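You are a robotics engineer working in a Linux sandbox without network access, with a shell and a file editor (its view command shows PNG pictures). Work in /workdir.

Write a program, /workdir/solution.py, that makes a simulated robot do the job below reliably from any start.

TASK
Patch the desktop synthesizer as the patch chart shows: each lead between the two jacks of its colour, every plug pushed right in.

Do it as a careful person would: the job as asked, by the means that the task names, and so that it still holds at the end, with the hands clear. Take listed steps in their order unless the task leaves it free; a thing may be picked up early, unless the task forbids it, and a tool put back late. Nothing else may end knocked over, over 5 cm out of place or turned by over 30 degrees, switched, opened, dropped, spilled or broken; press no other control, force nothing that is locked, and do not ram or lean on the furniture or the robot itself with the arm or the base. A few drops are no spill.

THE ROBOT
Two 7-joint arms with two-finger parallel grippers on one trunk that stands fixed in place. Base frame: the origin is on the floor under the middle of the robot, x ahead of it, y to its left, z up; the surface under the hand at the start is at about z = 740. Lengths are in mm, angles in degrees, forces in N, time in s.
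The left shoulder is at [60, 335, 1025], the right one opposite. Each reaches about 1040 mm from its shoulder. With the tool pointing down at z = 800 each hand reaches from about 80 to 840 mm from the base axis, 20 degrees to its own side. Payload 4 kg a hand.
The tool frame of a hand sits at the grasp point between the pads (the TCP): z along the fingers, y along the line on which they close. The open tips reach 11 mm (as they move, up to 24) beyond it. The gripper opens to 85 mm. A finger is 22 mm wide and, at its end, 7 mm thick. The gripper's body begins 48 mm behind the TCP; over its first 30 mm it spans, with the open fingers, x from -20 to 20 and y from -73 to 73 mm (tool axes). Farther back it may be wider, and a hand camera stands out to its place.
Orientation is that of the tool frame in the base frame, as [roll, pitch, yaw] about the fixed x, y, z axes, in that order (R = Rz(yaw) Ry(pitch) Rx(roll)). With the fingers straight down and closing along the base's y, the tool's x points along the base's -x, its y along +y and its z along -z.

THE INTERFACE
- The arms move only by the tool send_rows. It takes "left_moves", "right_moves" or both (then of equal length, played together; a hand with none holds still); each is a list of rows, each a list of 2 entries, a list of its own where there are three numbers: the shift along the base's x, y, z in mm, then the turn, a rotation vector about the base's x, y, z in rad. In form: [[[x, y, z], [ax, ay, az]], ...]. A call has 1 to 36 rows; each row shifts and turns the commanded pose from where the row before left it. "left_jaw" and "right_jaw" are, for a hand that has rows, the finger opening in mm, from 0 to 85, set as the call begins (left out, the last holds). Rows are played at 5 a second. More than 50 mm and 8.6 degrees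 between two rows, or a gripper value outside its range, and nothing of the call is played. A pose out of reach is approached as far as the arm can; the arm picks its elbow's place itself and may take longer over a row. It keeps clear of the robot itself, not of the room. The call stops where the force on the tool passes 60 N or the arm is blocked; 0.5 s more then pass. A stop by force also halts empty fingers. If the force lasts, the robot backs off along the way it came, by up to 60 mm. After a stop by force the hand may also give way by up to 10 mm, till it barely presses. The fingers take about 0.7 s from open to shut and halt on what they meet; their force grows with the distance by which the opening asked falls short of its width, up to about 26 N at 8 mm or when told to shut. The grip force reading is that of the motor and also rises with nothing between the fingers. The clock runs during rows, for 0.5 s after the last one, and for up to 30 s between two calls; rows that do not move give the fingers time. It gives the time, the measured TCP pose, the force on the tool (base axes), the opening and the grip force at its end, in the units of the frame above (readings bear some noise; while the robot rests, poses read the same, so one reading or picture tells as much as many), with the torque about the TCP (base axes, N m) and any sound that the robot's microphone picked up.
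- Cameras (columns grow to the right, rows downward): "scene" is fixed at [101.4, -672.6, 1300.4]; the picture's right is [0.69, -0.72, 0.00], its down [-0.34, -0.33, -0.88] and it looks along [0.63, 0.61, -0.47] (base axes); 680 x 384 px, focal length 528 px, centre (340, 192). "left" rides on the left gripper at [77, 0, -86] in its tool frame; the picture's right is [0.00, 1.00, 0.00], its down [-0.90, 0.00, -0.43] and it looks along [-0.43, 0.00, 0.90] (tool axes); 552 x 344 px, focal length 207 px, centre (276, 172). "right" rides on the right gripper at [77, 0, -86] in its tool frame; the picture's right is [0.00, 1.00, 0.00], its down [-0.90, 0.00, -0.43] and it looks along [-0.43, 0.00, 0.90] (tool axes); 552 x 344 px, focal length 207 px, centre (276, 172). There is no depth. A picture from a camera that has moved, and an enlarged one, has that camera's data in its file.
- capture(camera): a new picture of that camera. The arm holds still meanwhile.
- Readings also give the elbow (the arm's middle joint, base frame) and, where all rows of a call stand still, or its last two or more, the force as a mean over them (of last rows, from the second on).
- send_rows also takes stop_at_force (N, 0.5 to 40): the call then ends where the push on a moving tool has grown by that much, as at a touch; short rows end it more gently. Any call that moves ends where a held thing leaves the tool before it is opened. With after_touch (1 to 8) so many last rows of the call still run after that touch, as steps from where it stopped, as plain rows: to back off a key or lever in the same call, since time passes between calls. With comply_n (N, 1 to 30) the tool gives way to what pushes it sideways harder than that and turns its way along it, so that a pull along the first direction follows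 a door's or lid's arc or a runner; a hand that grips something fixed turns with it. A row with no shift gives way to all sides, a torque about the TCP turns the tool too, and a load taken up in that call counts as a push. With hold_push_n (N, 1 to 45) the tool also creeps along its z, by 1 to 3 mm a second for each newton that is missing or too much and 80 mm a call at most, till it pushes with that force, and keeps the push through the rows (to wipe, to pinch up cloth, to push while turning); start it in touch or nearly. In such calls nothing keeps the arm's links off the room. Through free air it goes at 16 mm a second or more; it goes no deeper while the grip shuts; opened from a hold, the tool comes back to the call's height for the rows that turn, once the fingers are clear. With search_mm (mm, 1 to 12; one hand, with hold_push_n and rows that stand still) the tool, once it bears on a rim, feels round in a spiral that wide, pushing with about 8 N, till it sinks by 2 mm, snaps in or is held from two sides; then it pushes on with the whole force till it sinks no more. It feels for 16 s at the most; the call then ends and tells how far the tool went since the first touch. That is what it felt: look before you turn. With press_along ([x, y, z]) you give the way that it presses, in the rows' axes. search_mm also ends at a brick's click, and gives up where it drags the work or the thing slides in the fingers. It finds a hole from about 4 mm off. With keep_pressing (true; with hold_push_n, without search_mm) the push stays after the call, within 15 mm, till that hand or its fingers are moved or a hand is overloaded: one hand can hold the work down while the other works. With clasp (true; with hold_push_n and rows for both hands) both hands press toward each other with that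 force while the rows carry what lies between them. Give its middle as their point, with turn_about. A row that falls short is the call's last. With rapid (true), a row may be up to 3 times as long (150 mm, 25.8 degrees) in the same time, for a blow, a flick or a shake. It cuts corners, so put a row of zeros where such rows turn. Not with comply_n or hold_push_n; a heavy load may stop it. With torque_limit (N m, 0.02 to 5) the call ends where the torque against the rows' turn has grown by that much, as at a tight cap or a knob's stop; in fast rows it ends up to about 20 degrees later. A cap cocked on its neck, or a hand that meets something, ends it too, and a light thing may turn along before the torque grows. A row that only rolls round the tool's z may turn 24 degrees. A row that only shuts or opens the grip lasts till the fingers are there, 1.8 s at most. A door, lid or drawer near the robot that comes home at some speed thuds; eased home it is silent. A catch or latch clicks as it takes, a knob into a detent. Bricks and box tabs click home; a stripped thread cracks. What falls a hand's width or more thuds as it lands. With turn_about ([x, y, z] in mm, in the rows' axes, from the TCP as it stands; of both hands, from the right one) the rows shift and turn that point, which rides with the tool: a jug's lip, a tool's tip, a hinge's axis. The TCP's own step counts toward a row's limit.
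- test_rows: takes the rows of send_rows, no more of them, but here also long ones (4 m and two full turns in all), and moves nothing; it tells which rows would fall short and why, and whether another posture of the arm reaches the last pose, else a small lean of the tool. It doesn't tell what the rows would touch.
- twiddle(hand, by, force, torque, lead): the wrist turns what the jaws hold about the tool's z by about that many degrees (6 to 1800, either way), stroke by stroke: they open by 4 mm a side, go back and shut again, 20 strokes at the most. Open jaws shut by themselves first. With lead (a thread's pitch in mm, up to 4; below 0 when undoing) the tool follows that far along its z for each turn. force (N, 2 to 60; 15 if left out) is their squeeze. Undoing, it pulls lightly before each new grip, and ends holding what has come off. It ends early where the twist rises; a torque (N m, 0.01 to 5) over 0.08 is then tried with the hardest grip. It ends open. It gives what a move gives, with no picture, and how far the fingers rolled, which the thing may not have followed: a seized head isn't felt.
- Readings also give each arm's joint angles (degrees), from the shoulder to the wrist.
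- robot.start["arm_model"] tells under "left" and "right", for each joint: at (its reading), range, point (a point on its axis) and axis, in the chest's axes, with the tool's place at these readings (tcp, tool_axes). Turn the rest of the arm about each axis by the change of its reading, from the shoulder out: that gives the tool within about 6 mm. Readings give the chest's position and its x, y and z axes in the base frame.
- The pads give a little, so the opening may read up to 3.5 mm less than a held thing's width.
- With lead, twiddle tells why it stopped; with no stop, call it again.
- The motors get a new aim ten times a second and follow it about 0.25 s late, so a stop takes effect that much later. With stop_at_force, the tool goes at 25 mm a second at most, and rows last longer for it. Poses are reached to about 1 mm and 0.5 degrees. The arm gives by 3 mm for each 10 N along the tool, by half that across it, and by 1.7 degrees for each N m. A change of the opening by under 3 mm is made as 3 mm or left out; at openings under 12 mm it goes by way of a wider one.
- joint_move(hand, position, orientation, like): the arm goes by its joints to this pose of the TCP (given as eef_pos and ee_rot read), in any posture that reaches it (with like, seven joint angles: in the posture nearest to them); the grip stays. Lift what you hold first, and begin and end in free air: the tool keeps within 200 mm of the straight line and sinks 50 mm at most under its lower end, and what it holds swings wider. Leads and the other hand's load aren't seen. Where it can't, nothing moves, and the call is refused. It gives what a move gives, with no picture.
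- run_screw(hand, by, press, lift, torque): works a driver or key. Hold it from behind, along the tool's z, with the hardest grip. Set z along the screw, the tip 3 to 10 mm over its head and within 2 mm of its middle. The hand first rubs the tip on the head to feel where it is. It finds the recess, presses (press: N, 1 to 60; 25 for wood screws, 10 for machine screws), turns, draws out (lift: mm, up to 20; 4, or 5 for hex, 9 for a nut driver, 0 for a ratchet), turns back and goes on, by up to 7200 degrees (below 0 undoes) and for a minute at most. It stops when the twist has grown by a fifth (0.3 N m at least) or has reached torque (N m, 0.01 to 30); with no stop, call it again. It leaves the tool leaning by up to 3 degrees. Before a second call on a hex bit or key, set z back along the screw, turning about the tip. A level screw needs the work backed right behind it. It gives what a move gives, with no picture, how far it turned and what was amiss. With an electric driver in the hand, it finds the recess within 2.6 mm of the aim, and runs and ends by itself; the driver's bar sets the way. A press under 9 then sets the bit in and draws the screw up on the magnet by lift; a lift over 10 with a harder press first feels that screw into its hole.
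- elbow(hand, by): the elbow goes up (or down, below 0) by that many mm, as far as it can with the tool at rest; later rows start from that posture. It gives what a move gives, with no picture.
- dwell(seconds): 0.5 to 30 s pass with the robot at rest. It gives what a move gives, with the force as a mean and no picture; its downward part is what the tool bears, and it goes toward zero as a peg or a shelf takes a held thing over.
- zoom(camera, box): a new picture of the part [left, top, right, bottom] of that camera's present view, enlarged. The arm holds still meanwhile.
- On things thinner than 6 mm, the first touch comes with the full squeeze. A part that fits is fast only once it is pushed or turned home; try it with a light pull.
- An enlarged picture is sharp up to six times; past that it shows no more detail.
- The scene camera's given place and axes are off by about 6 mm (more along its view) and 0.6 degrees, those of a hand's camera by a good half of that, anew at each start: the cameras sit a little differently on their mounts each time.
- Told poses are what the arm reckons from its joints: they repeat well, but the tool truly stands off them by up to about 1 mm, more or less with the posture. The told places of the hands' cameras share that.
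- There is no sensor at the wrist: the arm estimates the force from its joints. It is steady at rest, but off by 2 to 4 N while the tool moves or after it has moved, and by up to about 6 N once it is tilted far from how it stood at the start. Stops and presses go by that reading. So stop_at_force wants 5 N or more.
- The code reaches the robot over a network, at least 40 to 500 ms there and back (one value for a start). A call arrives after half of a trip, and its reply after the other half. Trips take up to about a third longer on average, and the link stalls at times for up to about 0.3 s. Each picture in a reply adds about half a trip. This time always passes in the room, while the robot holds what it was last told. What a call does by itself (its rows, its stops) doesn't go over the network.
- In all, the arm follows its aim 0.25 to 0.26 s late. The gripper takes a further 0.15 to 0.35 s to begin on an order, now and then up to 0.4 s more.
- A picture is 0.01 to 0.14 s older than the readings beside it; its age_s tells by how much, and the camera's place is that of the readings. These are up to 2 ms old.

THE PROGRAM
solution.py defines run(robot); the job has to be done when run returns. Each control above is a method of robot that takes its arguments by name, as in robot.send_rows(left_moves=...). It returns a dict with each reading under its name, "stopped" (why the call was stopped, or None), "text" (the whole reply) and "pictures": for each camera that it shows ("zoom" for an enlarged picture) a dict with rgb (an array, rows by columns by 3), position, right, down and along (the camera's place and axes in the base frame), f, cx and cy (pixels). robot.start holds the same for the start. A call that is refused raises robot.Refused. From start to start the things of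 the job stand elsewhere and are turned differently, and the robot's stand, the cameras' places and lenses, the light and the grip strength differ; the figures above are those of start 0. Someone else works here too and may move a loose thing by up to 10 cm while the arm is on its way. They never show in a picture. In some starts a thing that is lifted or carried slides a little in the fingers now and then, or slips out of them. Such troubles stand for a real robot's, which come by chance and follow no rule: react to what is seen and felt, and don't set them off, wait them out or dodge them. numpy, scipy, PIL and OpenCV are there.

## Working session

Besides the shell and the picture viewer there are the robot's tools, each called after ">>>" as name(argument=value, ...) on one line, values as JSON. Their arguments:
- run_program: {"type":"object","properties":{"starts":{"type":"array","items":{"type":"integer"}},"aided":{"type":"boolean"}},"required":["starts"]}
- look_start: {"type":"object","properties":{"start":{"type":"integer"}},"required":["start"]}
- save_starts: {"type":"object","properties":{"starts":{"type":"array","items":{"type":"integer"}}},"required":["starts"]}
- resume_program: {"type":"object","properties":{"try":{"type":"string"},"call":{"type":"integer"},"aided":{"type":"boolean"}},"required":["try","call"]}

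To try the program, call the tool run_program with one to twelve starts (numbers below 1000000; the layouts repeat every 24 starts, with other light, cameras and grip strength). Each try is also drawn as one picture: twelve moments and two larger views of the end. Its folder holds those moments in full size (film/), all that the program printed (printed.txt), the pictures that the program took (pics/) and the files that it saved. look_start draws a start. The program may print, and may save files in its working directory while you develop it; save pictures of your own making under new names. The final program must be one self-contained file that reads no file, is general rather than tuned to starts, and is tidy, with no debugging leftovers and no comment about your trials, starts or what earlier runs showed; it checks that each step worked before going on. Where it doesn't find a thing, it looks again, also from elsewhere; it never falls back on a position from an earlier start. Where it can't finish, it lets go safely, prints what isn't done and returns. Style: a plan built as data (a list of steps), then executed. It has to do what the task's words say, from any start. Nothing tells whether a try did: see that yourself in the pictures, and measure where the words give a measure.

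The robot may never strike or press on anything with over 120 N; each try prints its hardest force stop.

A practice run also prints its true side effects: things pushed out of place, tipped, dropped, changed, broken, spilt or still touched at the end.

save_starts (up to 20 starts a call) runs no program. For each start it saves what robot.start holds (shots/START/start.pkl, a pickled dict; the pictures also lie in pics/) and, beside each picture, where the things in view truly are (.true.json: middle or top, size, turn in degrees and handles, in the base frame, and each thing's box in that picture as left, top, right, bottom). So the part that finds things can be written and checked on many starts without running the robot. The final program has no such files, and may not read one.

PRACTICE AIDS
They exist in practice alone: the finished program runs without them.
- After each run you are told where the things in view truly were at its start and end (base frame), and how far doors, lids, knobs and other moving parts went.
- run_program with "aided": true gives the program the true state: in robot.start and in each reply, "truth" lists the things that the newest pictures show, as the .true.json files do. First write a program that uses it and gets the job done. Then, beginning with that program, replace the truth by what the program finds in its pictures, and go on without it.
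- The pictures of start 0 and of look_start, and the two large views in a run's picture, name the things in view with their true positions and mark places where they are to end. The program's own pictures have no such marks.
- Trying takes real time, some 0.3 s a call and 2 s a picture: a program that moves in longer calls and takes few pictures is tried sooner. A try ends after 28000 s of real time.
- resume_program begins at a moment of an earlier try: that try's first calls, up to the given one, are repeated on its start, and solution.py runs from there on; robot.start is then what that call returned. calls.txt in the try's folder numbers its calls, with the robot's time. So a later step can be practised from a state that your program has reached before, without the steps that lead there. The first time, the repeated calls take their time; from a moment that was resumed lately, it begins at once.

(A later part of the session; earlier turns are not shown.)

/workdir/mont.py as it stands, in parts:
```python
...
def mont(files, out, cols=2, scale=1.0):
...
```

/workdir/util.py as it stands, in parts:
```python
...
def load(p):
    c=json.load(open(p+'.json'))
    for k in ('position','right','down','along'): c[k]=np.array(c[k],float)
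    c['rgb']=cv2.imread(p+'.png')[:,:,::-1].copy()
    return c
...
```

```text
truly, at the start (base frame, mm): red synth lead middle [664.0, -257.0, 756.0]; red patch plug middle [642.0, -149.0, 760.0], turned -177.0 degrees; red patch plug middle [680.0, -148.0, 760.0], turned 1.0 degrees; blue synth lead middle [720.0, 438.0, 756.0]; blue patch plug middle [704.0, 329.0, 760.0], turned 179.0 degrees; blue patch plug middle [742.0, 330.0, 760.0], turned 3.0 degrees; yellow synth lead middle [816.0, -253.0, 756.0]; yellow patch plug middle [794.0, -145.0, 760.0], turned -177.0 degrees; yellow patch plug middle [832.0, -144.0, 760.0], turned 1.0 degrees; green synth lead middle [568.0, 433.0, 756.0]; green patch plug middle [552.0, 324.0, 760.0], turned 179.0 degrees; green patch plug middle [590.0, 326.0, 760.0], turned 4.0 degrees; orange synth lead middle [796.0, 440.0, 756.0]; orange patch plug middle [780.0, 331.0, 760.0], turned -180.0 degrees; orange patch plug middle [818.0, 332.0, 760.0], turned 4.0 degrees; purple synth lead middle [740.0, -255.0, 756.0]
truly, at the end (base frame, mm): red synth lead middle [664.0, -257.0, 756.0]; red patch plug middle [642.0, -149.0, 760.0], turned -177.0 degrees; red patch plug middle [680.0, -148.0, 760.0], turned 1.0 degrees; blue synth lead middle [720.0, 438.0, 756.0]; blue patch plug middle [704.0, 329.0, 760.0], turned 179.0 degrees; blue patch plug middle [742.0, 330.0, 760.0], turned 3.0 degrees; yellow synth lead middle [816.0, -253.0, 756.0]; yellow patch plug middle [794.0, -145.0, 760.0], turned -177.0 degrees; yellow patch plug middle [832.0, -144.0, 760.0], turned 1.0 degrees; green synth lead middle [568.0, 433.0, 756.0]; green patch plug middle [552.0, 324.0, 760.0], turned 179.0 degrees; green patch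 plug middle [590.0, 326.0, 760.0], turned 4.0 degrees; orange synth lead middle [796.0, 440.0, 756.0]; orange patch plug middle [780.0, 331.0, 760.0], turned -180.0 degrees; orange patch plug middle [818.0, 332.0, 760.0], turned 4.0 degrees; purple synth lead middle [740.0, -255.0, 756.0]
w 85.2 0.1 q [-35.1, 54.4, -54.2, 69.4, 8.5, 60.9, 71.6] None []
real 39.996604919433594
idle 0 29 [('red', [642.0, -149.0, 760.0], -177.0), ('red', [680.0, -148.0, 760.0], 1.0), ('blu', [704.0, 329.0, 760.0], 179.0), ('blu', [742.0, 330.0, 760.0], 3.0), ('yel', [794.0, -145.0, 760.0], -177.0), ('yel', [832.0, -144.0, 760.0], 1.0), ('gre', [552.0, 324.0, 760.0], 179.0), ('gre', [590.0, 326.0, 760.0], 4.0), ('ora', [780.0, 331.0, 760.0], -180.0), ('ora', [818.0, 332.0, 760.0], 4.0)]
idle 1 20 [('red', [642.0, -149.0, 760.0], -177.0), ('red', [680.0, -148.0, 760.0], 1.0), ('blu', [704.0, 329.0, 760.0], 179.0), ('blu', [742.0, 330.0, 760.0], 3.0), ('yel', [794.0, -145.0, 760.0], -177.0), ('yel', [832.0, -144.0, 760.0], 1.0), ('gre', [552.0, 324.0, 760.0], 179.0), ('gre', [590.0, 326.0, 760.0], 4.0), ('ora', [780.0, 331.0, 760.0], -180.0), ('ora', [818.0, 332.0, 760.0], 4.0)]
idle 2 23 [('red', [642.0, -149.0, 760.0], -177.0), ('red', [680.0, -148.0, 760.0], 1.0), ('blu', [704.0, 329.0, 760.0], 179.0), ('blu', [742.0, 330.0, 760.0], 3.0), ('yel', [794.0, -145.0, 760.0], -177.0), ('yel', [832.0, -144.0, 760.0], 1.0), ('gre', [552.0, 324.0, 760.0], 179.0), ('gre', [590.0, 326.0, 760.0], 4.0), ('ora', [780.0, 331.0, 760.0], -180.0), ('ora', [818.0, 332.0, 760.0], 4.0)]
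idle 3 24 [('red', [642.0, -149.0, 760.0], -177.0), ('red', [680.0, -148.0, 760.0], 1.0), ('blu', [704.0, 329.0, 760.0], 179.0), ('blu', [742.0, 330.0, 760.0], 3.0), ('yel', [794.0, -145.0, 760.0], -177.0), ('yel', [832.0, -144.0, 760.0], 1.0), ('gre', [552.0, 324.0, 760.0], 179.0), ('gre', [590.0, 326.0, 760.0], 4.0), ('ora', [780.0, 331.0, 760.0], -180.0), ('ora', [818.0, 332.0, 760.0], 4.0)]
idle 4 22 [('red', [642.0, -149.0, 760.0], -177.0), ('red', [680.0, -148.0, 760.0], 1.0), ('blu', [704.0, 329.0, 760.0], 179.0), ('blu', [742.0, 330.0, 760.0], 3.0), ('yel', [794.0, -145.0, 760.0], -177.0), ('yel', [832.0, -144.0, 760.0], 1.0), ('gre', [552.0, 324.0, 760.0], 179.0), ('gre', [590.0, 326.0, 760.0], 4.0), ('ora', [780.0, 331.0, 760.0], -180.0), ('ora', [818.0, 332.0, 760.0], 4.0)]
idle 5 26 [('red', [642.0, -149.0, 760.0], -177.0), ('red', [680.0, -148.0, 760.0], 1.0), ('blu', [704.0, 329.0, 760.0], 179.0), ('blu', [742.0, 330.0, 760.0], 3.0), ('yel', [794.0, -145.0, 760.0], -177.0), ('yel', [832.0, -144.0, 760.0], 1.0), ('gre', [552.0, 324.0, 760.0], 179.0), ('gre', [590.0, 326.0, 760.0], 4.0), ('ora', [780.0, 331.0, 760.0], -180.0), ('ora', [818.0, 332.0, 760.0], 4.0)]
real 192.4950816631317

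start 20: the program ran to its end; ended at 228 s after 38 calls; force stops 0; side effects: none; picture: runs/011_start20/film.png
truly, at the start (base frame, mm): red synth lead middle [668.0, -327.0, 756.0]; red patch plug middle [644.0, -220.0, 760.0], turned -176.0 degrees; red patch plug middle [682.0, -218.0, 760.0], turned 2.0 degrees; blue synth lead middle [712.0, 369.0, 756.0]; blue patch plug middle [698.0, 259.0, 760.0], turned -180.0 degrees; blue patch plug middle [736.0, 261.0, 760.0], turned 4.0 degrees; yellow synth lead middle [820.0, -320.0, 756.0]; yellow patch plug middle [796.0, -212.0, 760.0], turned -176.0 degrees; yellow patch plug middle [834.0, -211.0, 760.0], turned 2.0 degrees; green synth lead middle [560.0, 361.0, 756.0]; green patch plug middle [546.0, 252.0, 760.0], turned -180.0 degrees; green patch plug middle [584.0, 254.0, 760.0], turned 5.0 degrees; orange synth lead middle [788.0, 372.0, 756.0]; orange patch plug middle [774.0, 263.0, 760.0], turned -179.0 degrees; orange patch plug middle [812.0, 265.0, 760.0], turned 5.0 degrees; purple synth lead middle [744.0, -323.0, 756.0]
truly, at the end (base frame, mm): red synth lead middle [668.0, -327.0, 756.0]; red patch plug middle [644.0, -220.0, 760.0], turned -176.0 degrees; red patch plug middle [682.0, -218.0, 760.0], turned 2.0 degrees; blue synth lead middle [712.0, 369.0, 756.0]; blue patch plug middle [698.0, 259.0, 760.0], turned -180.0 degrees; blue patch plug middle [736.0, 261.0, 760.0], turned 4.0 degrees; yellow synth lead middle [820.0, -320.0, 756.0]; yellow patch plug middle [796.0, -212.0, 760.0], turned -176.0 degrees; yellow patch plug middle [834.0, -211.0, 760.0], turned 2.0 degrees; green synth lead middle [560.0, 361.0, 756.0]; green patch plug middle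 [546.0, 252.0, 760.0], turned -180.0 degrees; green patch plug middle [584.0, 254.0, 760.0], turned 5.0 degrees; orange synth lead middle [788.0, 372.0, 756.0]; orange patch plug middle [774.0, 263.0, 760.0], turned -179.0 degrees; orange patch plug middle [812.0, 265.0, 760.0], turned 5.0 degrees; purple synth lead middle [744.0, -323.0, 756.0]
[-40.8, 56.9, -56.1, 64.9, 10.5, 67.2, 76.2] None []
real 50.89023685455322
idle 0 24 [('red', [644.0, -220.0, 760.0], -176.0), ('red', [682.0, -218.0, 760.0], 2.0), ('blu', [698.0, 259.0, 760.0], -180.0), ('blu', [736.0, 261.0, 760.0], 4.0), ('yel', [796.0, -212.0, 760.0], -176.0), ('yel', [834.0, -211.0, 760.0], 2.0), ('gre', [546.0, 252.0, 760.0], -180.0), ('gre', [584.0, 254.0, 760.0], 5.0), ('ora', [774.0, 263.0, 760.0], -179.0), ('ora', [812.0, 265.0, 760.0], 5.0)]
idle 1 22 [('red', [644.0, -220.0, 760.0], -176.0), ('red', [682.0, -218.0, 760.0], 2.0), ('blu', [698.0, 259.0, 760.0], -180.0), ('blu', [736.0, 261.0, 760.0], 4.0), ('yel', [796.0, -212.0, 760.0], -176.0), ('yel', [834.0, -211.0, 760.0], 2.0), ('gre', [546.0, 252.0, 760.0], -180.0), ('gre', [584.0, 254.0, 760.0], 5.0), ('ora', [774.0, 263.0, 760.0], -179.0), ('ora', [812.0, 265.0, 760.0], 5.0)]
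idle 2 25 [('red', [644.0, -220.0, 760.0], -176.0), ('red', [682.0, -218.0, 760.0], 2.0), ('blu', [698.0, 259.0, 760.0], -180.0), ('blu', [736.0, 261.0, 760.0], 4.0), ('yel', [796.0, -212.0, 760.0], -176.0), ('yel', [834.0, -211.0, 760.0], 2.0), ('gre', [546.0, 252.0, 760.0], -180.0), ('gre', [584.0, 254.0, 760.0], 5.0), ('ora', [774.0, 263.0, 760.0], -179.0), ('ora', [812.0, 265.0, 760.0], 5.0)]
idle 3 24 [('red', [644.0, -220.0, 760.0], -176.0), ('red', [682.0, -218.0, 760.0], 2.0), ('blu', [698.0, 259.0, 760.0], -180.0), ('blu', [736.0, 261.0, 760.0], 4.0), ('yel', [796.0, -212.0, 760.0], -176.0), ('yel', [834.0, -211.0, 760.0], 2.0), ('gre', [546.0, 252.0, 760.0], -180.0), ('gre', [584.0, 254.0, 760.0], 5.0), ('ora', [774.0, 263.0, 760.0], -179.0), ('ora', [812.0, 265.0, 760.0], 5.0)]
idle 4 19 [('red', [644.0, -220.0, 760.0], -176.0), ('red', [682.0, -218.0, 760.0], 2.0), ('blu', [698.0, 259.0, 760.0], -180.0), ('blu', [736.0, 261.0, 760.0], 4.0), ('yel', [796.0, -212.0, 760.0], -176.0), ('yel', [834.0, -211.0, 760.0], 2.0), ('gre', [546.0, 252.0, 760.0], -180.0), ('gre', [584.0, 254.0, 760.0], 5.0), ('ora', [774.0, 263.0, 760.0], -179.0), ('ora', [812.0, 265.0, 760.0], 5.0)]
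idle 5 21 [('red', [644.0, -220.0, 760.0], -176.0), ('red', [682.0, -218.0, 760.0], 2.0), ('blu', [698.0, 259.0, 760.0], -180.0), ('blu', [736.0, 261.0, 760.0], 4.0), ('yel', [796.0, -212.0, 760.0], -176.0), ('yel', [834.0, -211.0, 760.0], 2.0), ('gre', [546.0, 252.0, 760.0], -180.0), ('gre', [584.0, 254.0, 760.0], 5.0), ('ora', [774.0, 263.0, 760.0], -179.0), ('ora', [812.0, 265.0, 760.0], 5.0)]
real 195.60178875923157
```

```bash
cd /workdir && ls && cat lib0.py && cat util.py && cat mont.py && cat solution.py | tail -80 && ls runs | tail -30
```

```text
lib0.py
mont.py
pics
runs
shots
solution.py
start0
util.py
v
import numpy as np, pickle, time
from scipy.spatial.transform import Rotation as Rot
def unit(v):
    v=np.array(v,float); return v/np.linalg.norm(v)
def frame(z,x):
    z=unit(z); x=np.array(x,float); x=unit(x-z*(x@z)); return np.stack([x,np.cross(z,x),z],1)
class B:
    def __init__(s,robot): s.robot=robot; s.r=robot.start
    def pose(s,h):
        return np.array(s.r[h+'_eef_pos']), Rot.from_euler('xyz', s.r[h+'_ee_rot'], degrees=True).as_matrix()
    def rep(s,h,tag=''):
        r=s.r
        extra=[l for l in r['text'].split('\n') if not l.startswith(('left_','right_','time','chest','left joints','right joints'))]
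        print(tag,'t',r['time'],h,r[h+'_eef_pos'],r[h+'_ee_rot'],'F',r[h+'_force'],'w',r[h+'_width'],r[h+'_grasp_force'],'q',r[h+'_joint angles'],r['stopped'],extra)
    def rows(s,h,p,R,v=35,a=7):
        p0,R0=s.pose(h)
        if R is None: R=R0
        d=np.array(p)-p0; w=Rot.from_matrix(R@R0.T).as_rotvec()
        n=int(max(np.ceil(np.linalg.norm(d)/v),np.ceil(np.degrees(np.linalg.norm(w))/a),1))
        return [[list(d/n),list(w/n)]]*n
    def go(s,h,p,R=None,v=35,a=7,tag='',**kw):
        rows=s.rows(h,p,R,v,a)
        for k in range(0,len(rows),36):
            s.r=s.robot.send_rows(**{h+'_moves':rows[k:k+36]},**kw)
        s.rep(h,tag)
    def jaw(s,h,w,n=1):
        s.r=s.robot.send_rows(**{h+'_moves':[[[0,0,0],[0,0,0]]]*n,h+'_jaw':w}); s.rep(h,'jaw')
    def look(s,cam,P,size):
        if cam=='scene': c=s.robot.start['pictures'].get('scene') or s.scene
        else:
            p,R=s.pose(cam); c=dict(position=p+R@[77,0,-86],right=R[:,1],down=R@[-.903,0,-.429],along=R@[-.429,0,.903],f=207.4,cx=276,cy=172)
        q=np.array(P)-c['position']; z=q@c['along']; u=c['cx']+c['f']*(q@c['right'])/z; v=c['cy']+c['f']*(q@c['down'])/z
        W,H=2*c['cx'],2*c['cy']; hh=min(max(c['f']*size/z/2,H/12),H/2); hw=hh*W/H
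        u=np.clip(u,hw,W-hw); v=np.clip(v,hh,H-hh)
        return s.robot.zoom(camera=cam,box=[int(u-hw),int(v-hh),int(u+hw),int(v+hh)])['pictures']['zoom']
    def path(s,goals,v=40,a=8,ease=True,tag='',**kw):
        """goals: {hand:[(p,R),...]} equal counts"""
        from scipy.spatial.transform import Slerp
        hs=list(goals); K=len(goals[hs[0]])
        W={}
        for h in hs:
            w=[s.pose(h)]
            for p,R in goals[h]: w.append((w[-1][0] if p is None else np.array(p,float), w[-1][1] if R is None else R))
            W[h]=w
        seg=[max(max(np.linalg.norm(W[h][k+1][0]-W[h][k][0])/v, np.degrees(Rot.from_matrix(W[h][k+1][1]@W[h][k][1].T).magnitude())/a) for h in hs)+1e-6 for k in range(K)]
        T=np.r_[0,np.cumsum(seg)]; L=T[-1]
        r=3 if ease and L>3 else 0
        n=int(np.ceil(L+r))
        sp=np.minimum(1,np.minimum(np.arange(n)+1,n-np.arange(n))/(r+1)); t=np.r_[0,np.cumsum(sp)]/sp.sum()*L; t[-1]=L
        rows={}
        for h in hs:
            P=np.stack([np.interp(t,T,[w[0][i] for w in W[h]]) for i in range(3)],1)
            Q=Slerp(T,Rot.from_matrix([w[1] for w in W[h]]))(t)
            rows[h]=[[list(P[i+1]-P[i]),list((Q[i+1]*Q[i].inv()).as_rotvec())] for i in range(n)]
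        for k in range(0,n,36):
            s.r=s.robot.send_rows(**{h+'_moves':rows[h][k:k+36] for h in hs},**kw)
        for h in hs: s.rep(h,tag)
UP=np.array([0,0,1.])
def lean(e,az):
    e=np.radians(e); az=np.radians(az)
    return frame([np.sin(e)*np.cos(az),np.sin(e)*np.sin(az),-np.cos(e)],-UP if e>0.01 else [-np.cos(az),-np.sin(az),0])
def pickR(a,e):
    e=np.radians(e); return frame(np.array(a)*np.cos(e)-UP*np.sin(e),UP)
SH={'left':np.array([60,335,1025.]),'right':np.array([60,-335,1025.])}
SG={'left':1,'right':-1}
def reach(h,p,R): return np.linalg.norm(np.array(p)-R[:,2]*309.5-SH[h])
def Rz(d): return Rot.from_euler('z',d,degrees=True).as_matrix()
def layout(truth):
    T={t['name']:np.array(t['centre']) for t in truth if 'lead' in t['name']}
    u=unit((T['yellow synth lead']-T['red synth lead'])+(T['orange synth lead']-T['green synth lead']))
    v=np.cross(UP,u)
    c=(T['red synth lead']+38*u+T['blue synth lead']-38*u)/2; c[2]=754
    return c,u,v
import json, cv2, numpy as np
def load(p):
    c=json.load(open(p+'.json'))
    for k in ('position','right','down','along'): c[k]=np.array(c[k],float)
    c['rgb']=cv2.imread(p+'.png')[:,:,::-1].copy()
    return c
def ray(c,u,v):
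    d=c['along']+c['right']*(u-c['cx'])/c['f']+c['down']*(v-c['cy'])/c['f']
    return d/np.linalg.norm(d)
def onz(c,u,v,z):
    d=ray(c,u,v); return c['position']+d*(z-c['position'][2])/d[2]
def proj(c,P):
    q=np.asarray(P,float)-c['position']; z=q@c['along']
    return np.stack([c['cx']+c['f']*(q@c['right'])/z, c['cy']+c['f']*(q@c['down'])/z],-1)
def tri(obs):
    A=np.zeros((3,3));b=np.zeros(3)
    for c,u,v in obs:
        d=ray(c,u,v);M=np.eye(3)-np.outer(d,d);A+=M;b+=M@c['position']
    return np.linalg.solve(A,b)
def ortho(c,z,x0,x1,y0,y1,s):
    X,Y=np.meshgrid(np.arange(x1,x0,-1/s),np.arange(y1,y0,-1/s),indexing='ij')
    uv=proj(c,np.stack([X,Y,np.full_like(X,z)],-1)).astype(np.float32)
    return cv2.remap(c['rgb'],uv[...,0]-0.5,uv[...,1]-0.5,cv2.INTER_CUBIC)
import sys, cv2, numpy as np
def mont(files, out, cols=2, scale=1.0):
    ims=[]
    for f in files:
        im=cv2.imread(f) if isinstance(f,str) else f
        if scale!=1: im=cv2.resize(im,None,fx=scale,fy=scale,interpolation=cv2.INTER_CUBIC if scale>1 else cv2.INTER_AREA)
        im=im.copy()
        if isinstance(f,str): cv2.putText(im,f.split('/')[-1][:-4],(4,14),0,0.45,(0,255,255),1)
        ims.append(im)
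    H=max(i.shape[0] for i in ims); W=max(i.shape[1] for i in ims)
    rows=(len(ims)+cols-1)//cols
    g=np.zeros((rows*H,cols*W,3),np.uint8)
    for k,i in enumerate(ims): g[(k//cols)*H:(k//cols)*H+i.shape[0],(k%cols)*W:(k%cols)*W+i.shape[1]]=i
    cv2.imwrite(out,g)
if __name__=='__main__':
    mont(sys.argv[4:],sys.argv[1],int(sys.argv[2]),float(sys.argv[3]))
        if cam=='scene': c=s.robot.start['pictures'].get('scene') or s.scene
        else:
            p,R=s.pose(cam); c=dict(position=p+R@[77,0,-86],right=R[:,1],down=R@[-.903,0,-.429],along=R@[-.429,0,.903],f=207.4,cx=276,cy=172)
        q=np.array(P)-c['position']; z=q@c['along']; u=c['cx']+c['f']*(q@c['right'])/z; v=c['cy']+c['f']*(q@c['down'])/z
        W,H=2*c['cx'],2*c['cy']; hh=min(max(c['f']*size/z/2,H/12),H/2); hw=hh*W/H
        u=np.clip(u,hw,W-hw); v=np.clip(v,hh,H-hh)
        return s.robot.zoom(camera=cam,box=[int(u-hw),int(v-hh),int(u+hw),int(v+hh)])['pictures']['zoom']
    def path(s,goals,v=40,a=8,ease=True,tag='',**kw):
        """goals: {hand:[(p,R),...]} equal counts"""
        from scipy.spatial.transform import Slerp
        hs=list(goals); K=len(goals[hs[0]])
        W={}
        for h in hs:
            w=[s.pose(h)]
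            for p,R in goals[h]: w.append((w[-1][0] if p is None else np.array(p,float), w[-1][1] if R is None else R))
            W[h]=w
        seg=[max(max(np.linalg.norm(W[h][k+1][0]-W[h][k][0])/v, np.degrees(Rot.from_matrix(W[h][k+1][1]@W[h][k][1].T).magnitude())/a) for h in hs)+1e-6 for k in range(K)]
        T=np.r_[0,np.cumsum(seg)]; L=T[-1]
        r=3 if ease and L>3 else 0
        n=int(np.ceil(L+r))
        sp=np.minimum(1,np.minimum(np.arange(n)+1,n-np.arange(n))/(r+1)); t=np.r_[0,np.cumsum(sp)]/sp.sum()*L; t[-1]=L
        rows={}
        for h in hs:
            P=np.stack([np.interp(t,T,[w[0][i] for w in W[h]]) for i in range(3)],1)
            Q=Slerp(T,Rot.from_matrix([w[1] for w in W[h]]))(t)
            rows[h]=[[list(P[i+1]-P[i]),list((Q[i+1]*Q[i].inv()).as_rotvec())] for i in range(n)]
        for k in range(0,n,36):
            s.r=s.robot.send_rows(**{h+'_moves':rows[h][k:k+36] for h in hs},**kw)
        for h in hs: s.rep(h,tag)
UP=np.array([0,0,1.])
def lean(e,az):
    e=np.radians(e); az=np.radians(az)
    return frame([np.sin(e)*np.cos(az),np.sin(e)*np.sin(az),-np.cos(e)],-UP if e>0.01 else [-np.cos(az),-np.sin(az),0])
def pickR(a,e):
    e=np.radians(e); return frame(np.array(a)*np.cos(e)-UP*np.sin(e),UP)
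SH={'left':np.array([60,335,1025.]),'right':np.array([60,-335,1025.])}
SG={'left':1,'right':-1}
def reach(h,p,R): return np.linalg.norm(np.array(p)-R[:,2]*309.5-SH[h])
def Rz(d): return Rot.from_euler('z',d,degrees=True).as_matrix()
def layout(truth):
    T={t['name']:np.array(t['centre']) for t in truth if 'lead' in t['name']}
    u=unit((T['yellow synth lead']-T['red synth lead'])+(T['orange synth lead']-T['green synth lead']))
    v=np.cross(UP,u)
    c=(T['red synth lead']+38*u+T['blue synth lead']-38*u)/2; c[2]=754
    return c,u,v
def run(robot):
    b=B(robot); t0=time.time(); print('wall',t0)
    c,u,v=layout(robot.start['truth'])
    H=('left','right'); log=[]
    def keep(tag,h,pic):
        log.append(dict(tag=tag,hand=h,pic=pic,pose=b.pose(h),width=b.r[h+'_width']))
    def both(f,**kw): b.path({h:[f(h,SG[h])] for h in H},v=48,a=8.4,**kw)
    both(lambda h,s:([560,60+s*200,1020],lean(15,0)))
    for h in H: keep('over',h,robot.capture(camera=h)['pictures'][h])
    both(lambda h,s:([c[0]-30,c[1]+s*130,1000],lean(60,-s*15)))
    for h in H: keep('chart',h,b.look(h,[c[0]+250,c[1],860],340))
    both(lambda h,s:([c[0]-60,c[1]+s*110,900],lean(12,0)))
    for h in H: keep('p1',h,b.look(h,c+[-35,SG[h]*70,45],170))
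    both(lambda h,s:([c[0]-90,c[1]+s*100,890],lean(35,-s*25)))
    for h in H: keep('p2',h,b.look(h,c+[-35,SG[h]*70,45],150))
    both(lambda h,s:([c[0]-165,c[1]+s*130,860],lean(15,0)))
    both(lambda h,s:([c[0]-165,c[1]+s*130,815],lean(15,0)))
    for h in H:
        p,R=b.pose(h); keep('f85',h,b.look(h,p+R@[11,0,0],75))
    b.r=robot.send_rows(left_moves=[[[0,0,0],[0,0,0]]],right_moves=[[[0,0,0],[0,0,0]]],left_jaw=26,right_jaw=26)
    for h in H:
        p,R=b.pose(h); keep('f26',h,b.look(h,p+R@[11,0,10],40))
    both(lambda h,s:([c[0]-165,c[1]+s*130,880],lean(15,0)),left_jaw=85,right_jaw=85)
    both(lambda h,s:([c[0]-40,c[1]+s*190,930],pickR(Rz(s*15)@[0,-s,0],60)))
    for h in H: keep('p3',h,b.look(h,c+[-35,SG[h]*70,45],200))
    both(lambda h,s:([c[0]-20,c[1]+s*360,950],pickR(Rz(s*15)@[0,-s,0],55)))
    for h in H: keep('leads',h,robot.capture(camera=h)['pictures'][h])
    pickle.dump((log,(c,u,v),robot.start['truth']),open('log.pkl','wb'))
    print('real',time.time()-t0)
    for k in range(6):
        t1=time.time(); robot.dwell(seconds=30); t1=time.time()-t1
        r=robot.zoom(camera='scene',box=[0,0,680,384])
        print('idle',k,round(t1),[(t['name'][:3],t['centre'],t['yaw']) for t in r['truth'] if 'plug' in t['name']])
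        if time.time()-t0>600: break
    print('real',time.time()-t0)
002_start1
004_start0
005_start0
006_start0
007_start0
008_start0
009_start0
009_start1
009_start3
009_start5
010_start0
011_start10
011_start11
011_start13
011_start17
011_start18
011_start2
011_start20
011_start4
011_start6
011_start7
011_start8
011_start9
```

```bash
cd /workdir && cat > dump11.py <<'E'
import pickle,sys,cv2,numpy as np
from mont import mont
s=sys.argv[1]
log,(c,u,v),truth=pickle.load(open(f'runs/011_start{s}/log.pkl','rb'))
ims=[]
for e in log:
    im=e['pic']['rgb'][:,:,::-1].copy()
    cv2.putText(im,e['tag']+' '+e['hand'],(4,14),0,0.5,(0,255,255),1)
    ims.append(im)
mont(ims[:8],'v/a.png',2,1.0); mont(ims[8:],'v/b.png',2,1.0)
print(c,u)
E
python3 dump11.py 2; head -c 3000 runs/011_start2/printed.txt; ls runs/011_start2
```

```text
[699.5 130.  754. ] [ 0.99958129 -0.02893525  0.        ]
wall 1798131232.100622
 t 2.0 left [559.7, 259.6, 1019.1] [-180.0, 14.9, 180.0] F [1.6, 0.4, 1.0] w 85.1 0.1 q [-34.7, 37.8, -76.5, 90.3, 48.1, 71.1, 132.6] None []
 t 2.0 right [560.0, -140.1, 1019.6] [-179.9, 15.1, 179.9] F [0.2, 1.7, -2.3] w 85.1 0.1 q [3.3, 26.0, -32.2, 84.2, 24.3, 62.1, 139.2] None []
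 t 5.4 left [669.5, 260.3, 1000.5] [179.8, 60.0, 165.0] F [0.3, 0.8, 2.1] w 85.1 0.1 q [-46.1, 46.9, -72.5, 119.4, 136.7, 35.2, 76.5] None []
 t 5.4 right [669.9, 0.4, 1001.3] [179.5, 59.8, -165.5] F [0.0, -0.9, -3.0] w 85.1 0.1 q [74.5, 43.6, 60.7, 106.0, 45.7, -17.5, 99.6] None []
 t 8.9 left [639.1, 240.1, 900.1] [-179.9, 12.2, 179.9] F [0.0, 2.1, 0.5] w 85.1 0.1 q [-21.4, 52.1, -62.3, 82.6, 56.2, 65.0, 131.8] None []
 t 8.9 right [638.4, 19.9, 899.1] [-179.7, 12.1, -179.4] F [0.1, -1.0, -0.4] w 85.1 0.0 q [26.8, 51.3, -17.8, 57.0, 23.5, 64.9, 135.0] None []
 t 11.4 left [610.3, 230.7, 890.2] [-179.8, 34.8, 155.3] F [0.7, -0.5, 0.1] w 85.1 0.0 q [-36.6, 46.5, -63.3, 112.9, 86.6, 28.2, 124.7] None []
 t 11.4 right [609.7, 30.2, 890.1] [179.4, 35.1, -155.3] F [-0.5, 2.1, -1.2] w 85.1 0.0 q [30.1, 37.7, -8.8, 96.2, 44.2, 15.8, 129.8] None []
 t 13.6 left [534.3, 260.1, 859.7] [-180.0, 15.0, 179.8] F [1.0, 0.4, 1.2] w 85.1 0.0 q [-29.0, 43.7, -60.8, 110.3, 63.6, 47.9, 115.2] None []
 t 13.6 right [535.4, -0.7, 860.2] [-179.8, 15.0, -179.7] F [-0.1, 1.9, -2.0] w 85.1 0.0 q [31.4, 40.2, -13.8, 88.1, 27.5, 44.3, 120.6] None []
 t 14.5 left [533.8, 259.7, 815.1] [-180.0, 15.0, 179.7] F [-0.1, 0.2, 0.0] w 85.1 0.1 q [-25.8, 47.5, -55.6, 112.7, 71.5, 43.6, 108.2] None []
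 t 14.5 right [533.8, -0.1, 814.7] [-179.8, 15.0, 179.8] F [1.4, 0.4, -1.0] w 85.1 0.1 q [32.9, 44.0, -11.6, 90.4, 29.7, 38.4, 117.0] None []
 t 18.1 left [534.2, 260.0, 879.5] [-179.8, 15.2, 180.0] F [0.3, -1.1, 0.4] w 84.8 0.0 q [-30.5, 42.0, -63.1, 109.1, 60.5, 49.7, 117.8] None []
 t 18.1 right [534.2, 0.2, 880.5] [179.9, 15.1, 179.8] F [0.6, -0.4, -2.7] w 85.1 0.1 q [30.6, 38.6, -15.3, 87.0, 27.1, 46.9, 120.9] None []
 t 22.0 left [660.5, 320.1, 929.5] [-179.9, -29.9, -75.0] F [-0.5, 3.3, 1.2] w 84.8 0.1 q [-38.2, 55.2, -55.0, 69.5, 14.8, 63.5, 71.2] None []
 t 22.0 right [660.2, -60.2, 929.8] [179.9, -30.2, 75.2] F [-0.4, 2.1, -0.9] w 85.1 0.0 q [5.0, 44.2, -13.4, 71.7, -21.8, 51.9, 73.2] None []
 t 24.3 left [679.2, 489.4, 950.4] [179.7, -35.2, -75.0] F [-0.3, 3.0, 1.9] w 84.8 0.1 q [-44.6, 65.7, -56.8, 40.7, 14.5, 87.7, 87.7] None []
 t 24.3 right [679.1, -229.5, 949.5] [-179.9, -35.0, 75.0] F [1.3, 0.8, -0.8] w 85.1 0.1 q [-15.3, 44.9, -16.3, 69.6, -26.1, 62.4, 90.8] None []
real 48.16002345085144
idle 0 20 [('red', [635.0, -106.0, 760.0], 180.0), ('red', [673.0, -107.0, 760.0], -2.0), ('blu', [726.0, 368.0, 760.0], 176.0), ('blu', [764.0, 367.0, 760.0], 0.0), ('yel', [787.0, -110.0, 760.0], 180.0), ('yel', [825.0, -112.0, 760.0], -3.0), ('gre', [574.0, 372.0, 760.0], 176.0), ('gre', [612.0, 371.0, 760.0], 1.0), ('ora', [802.0, 365.0, 760.0], 177.0), ('ora', [840.0, 364.0, 76calls.txt
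film
film.png
log.pkl
pics
printed.txt
solution.py
```

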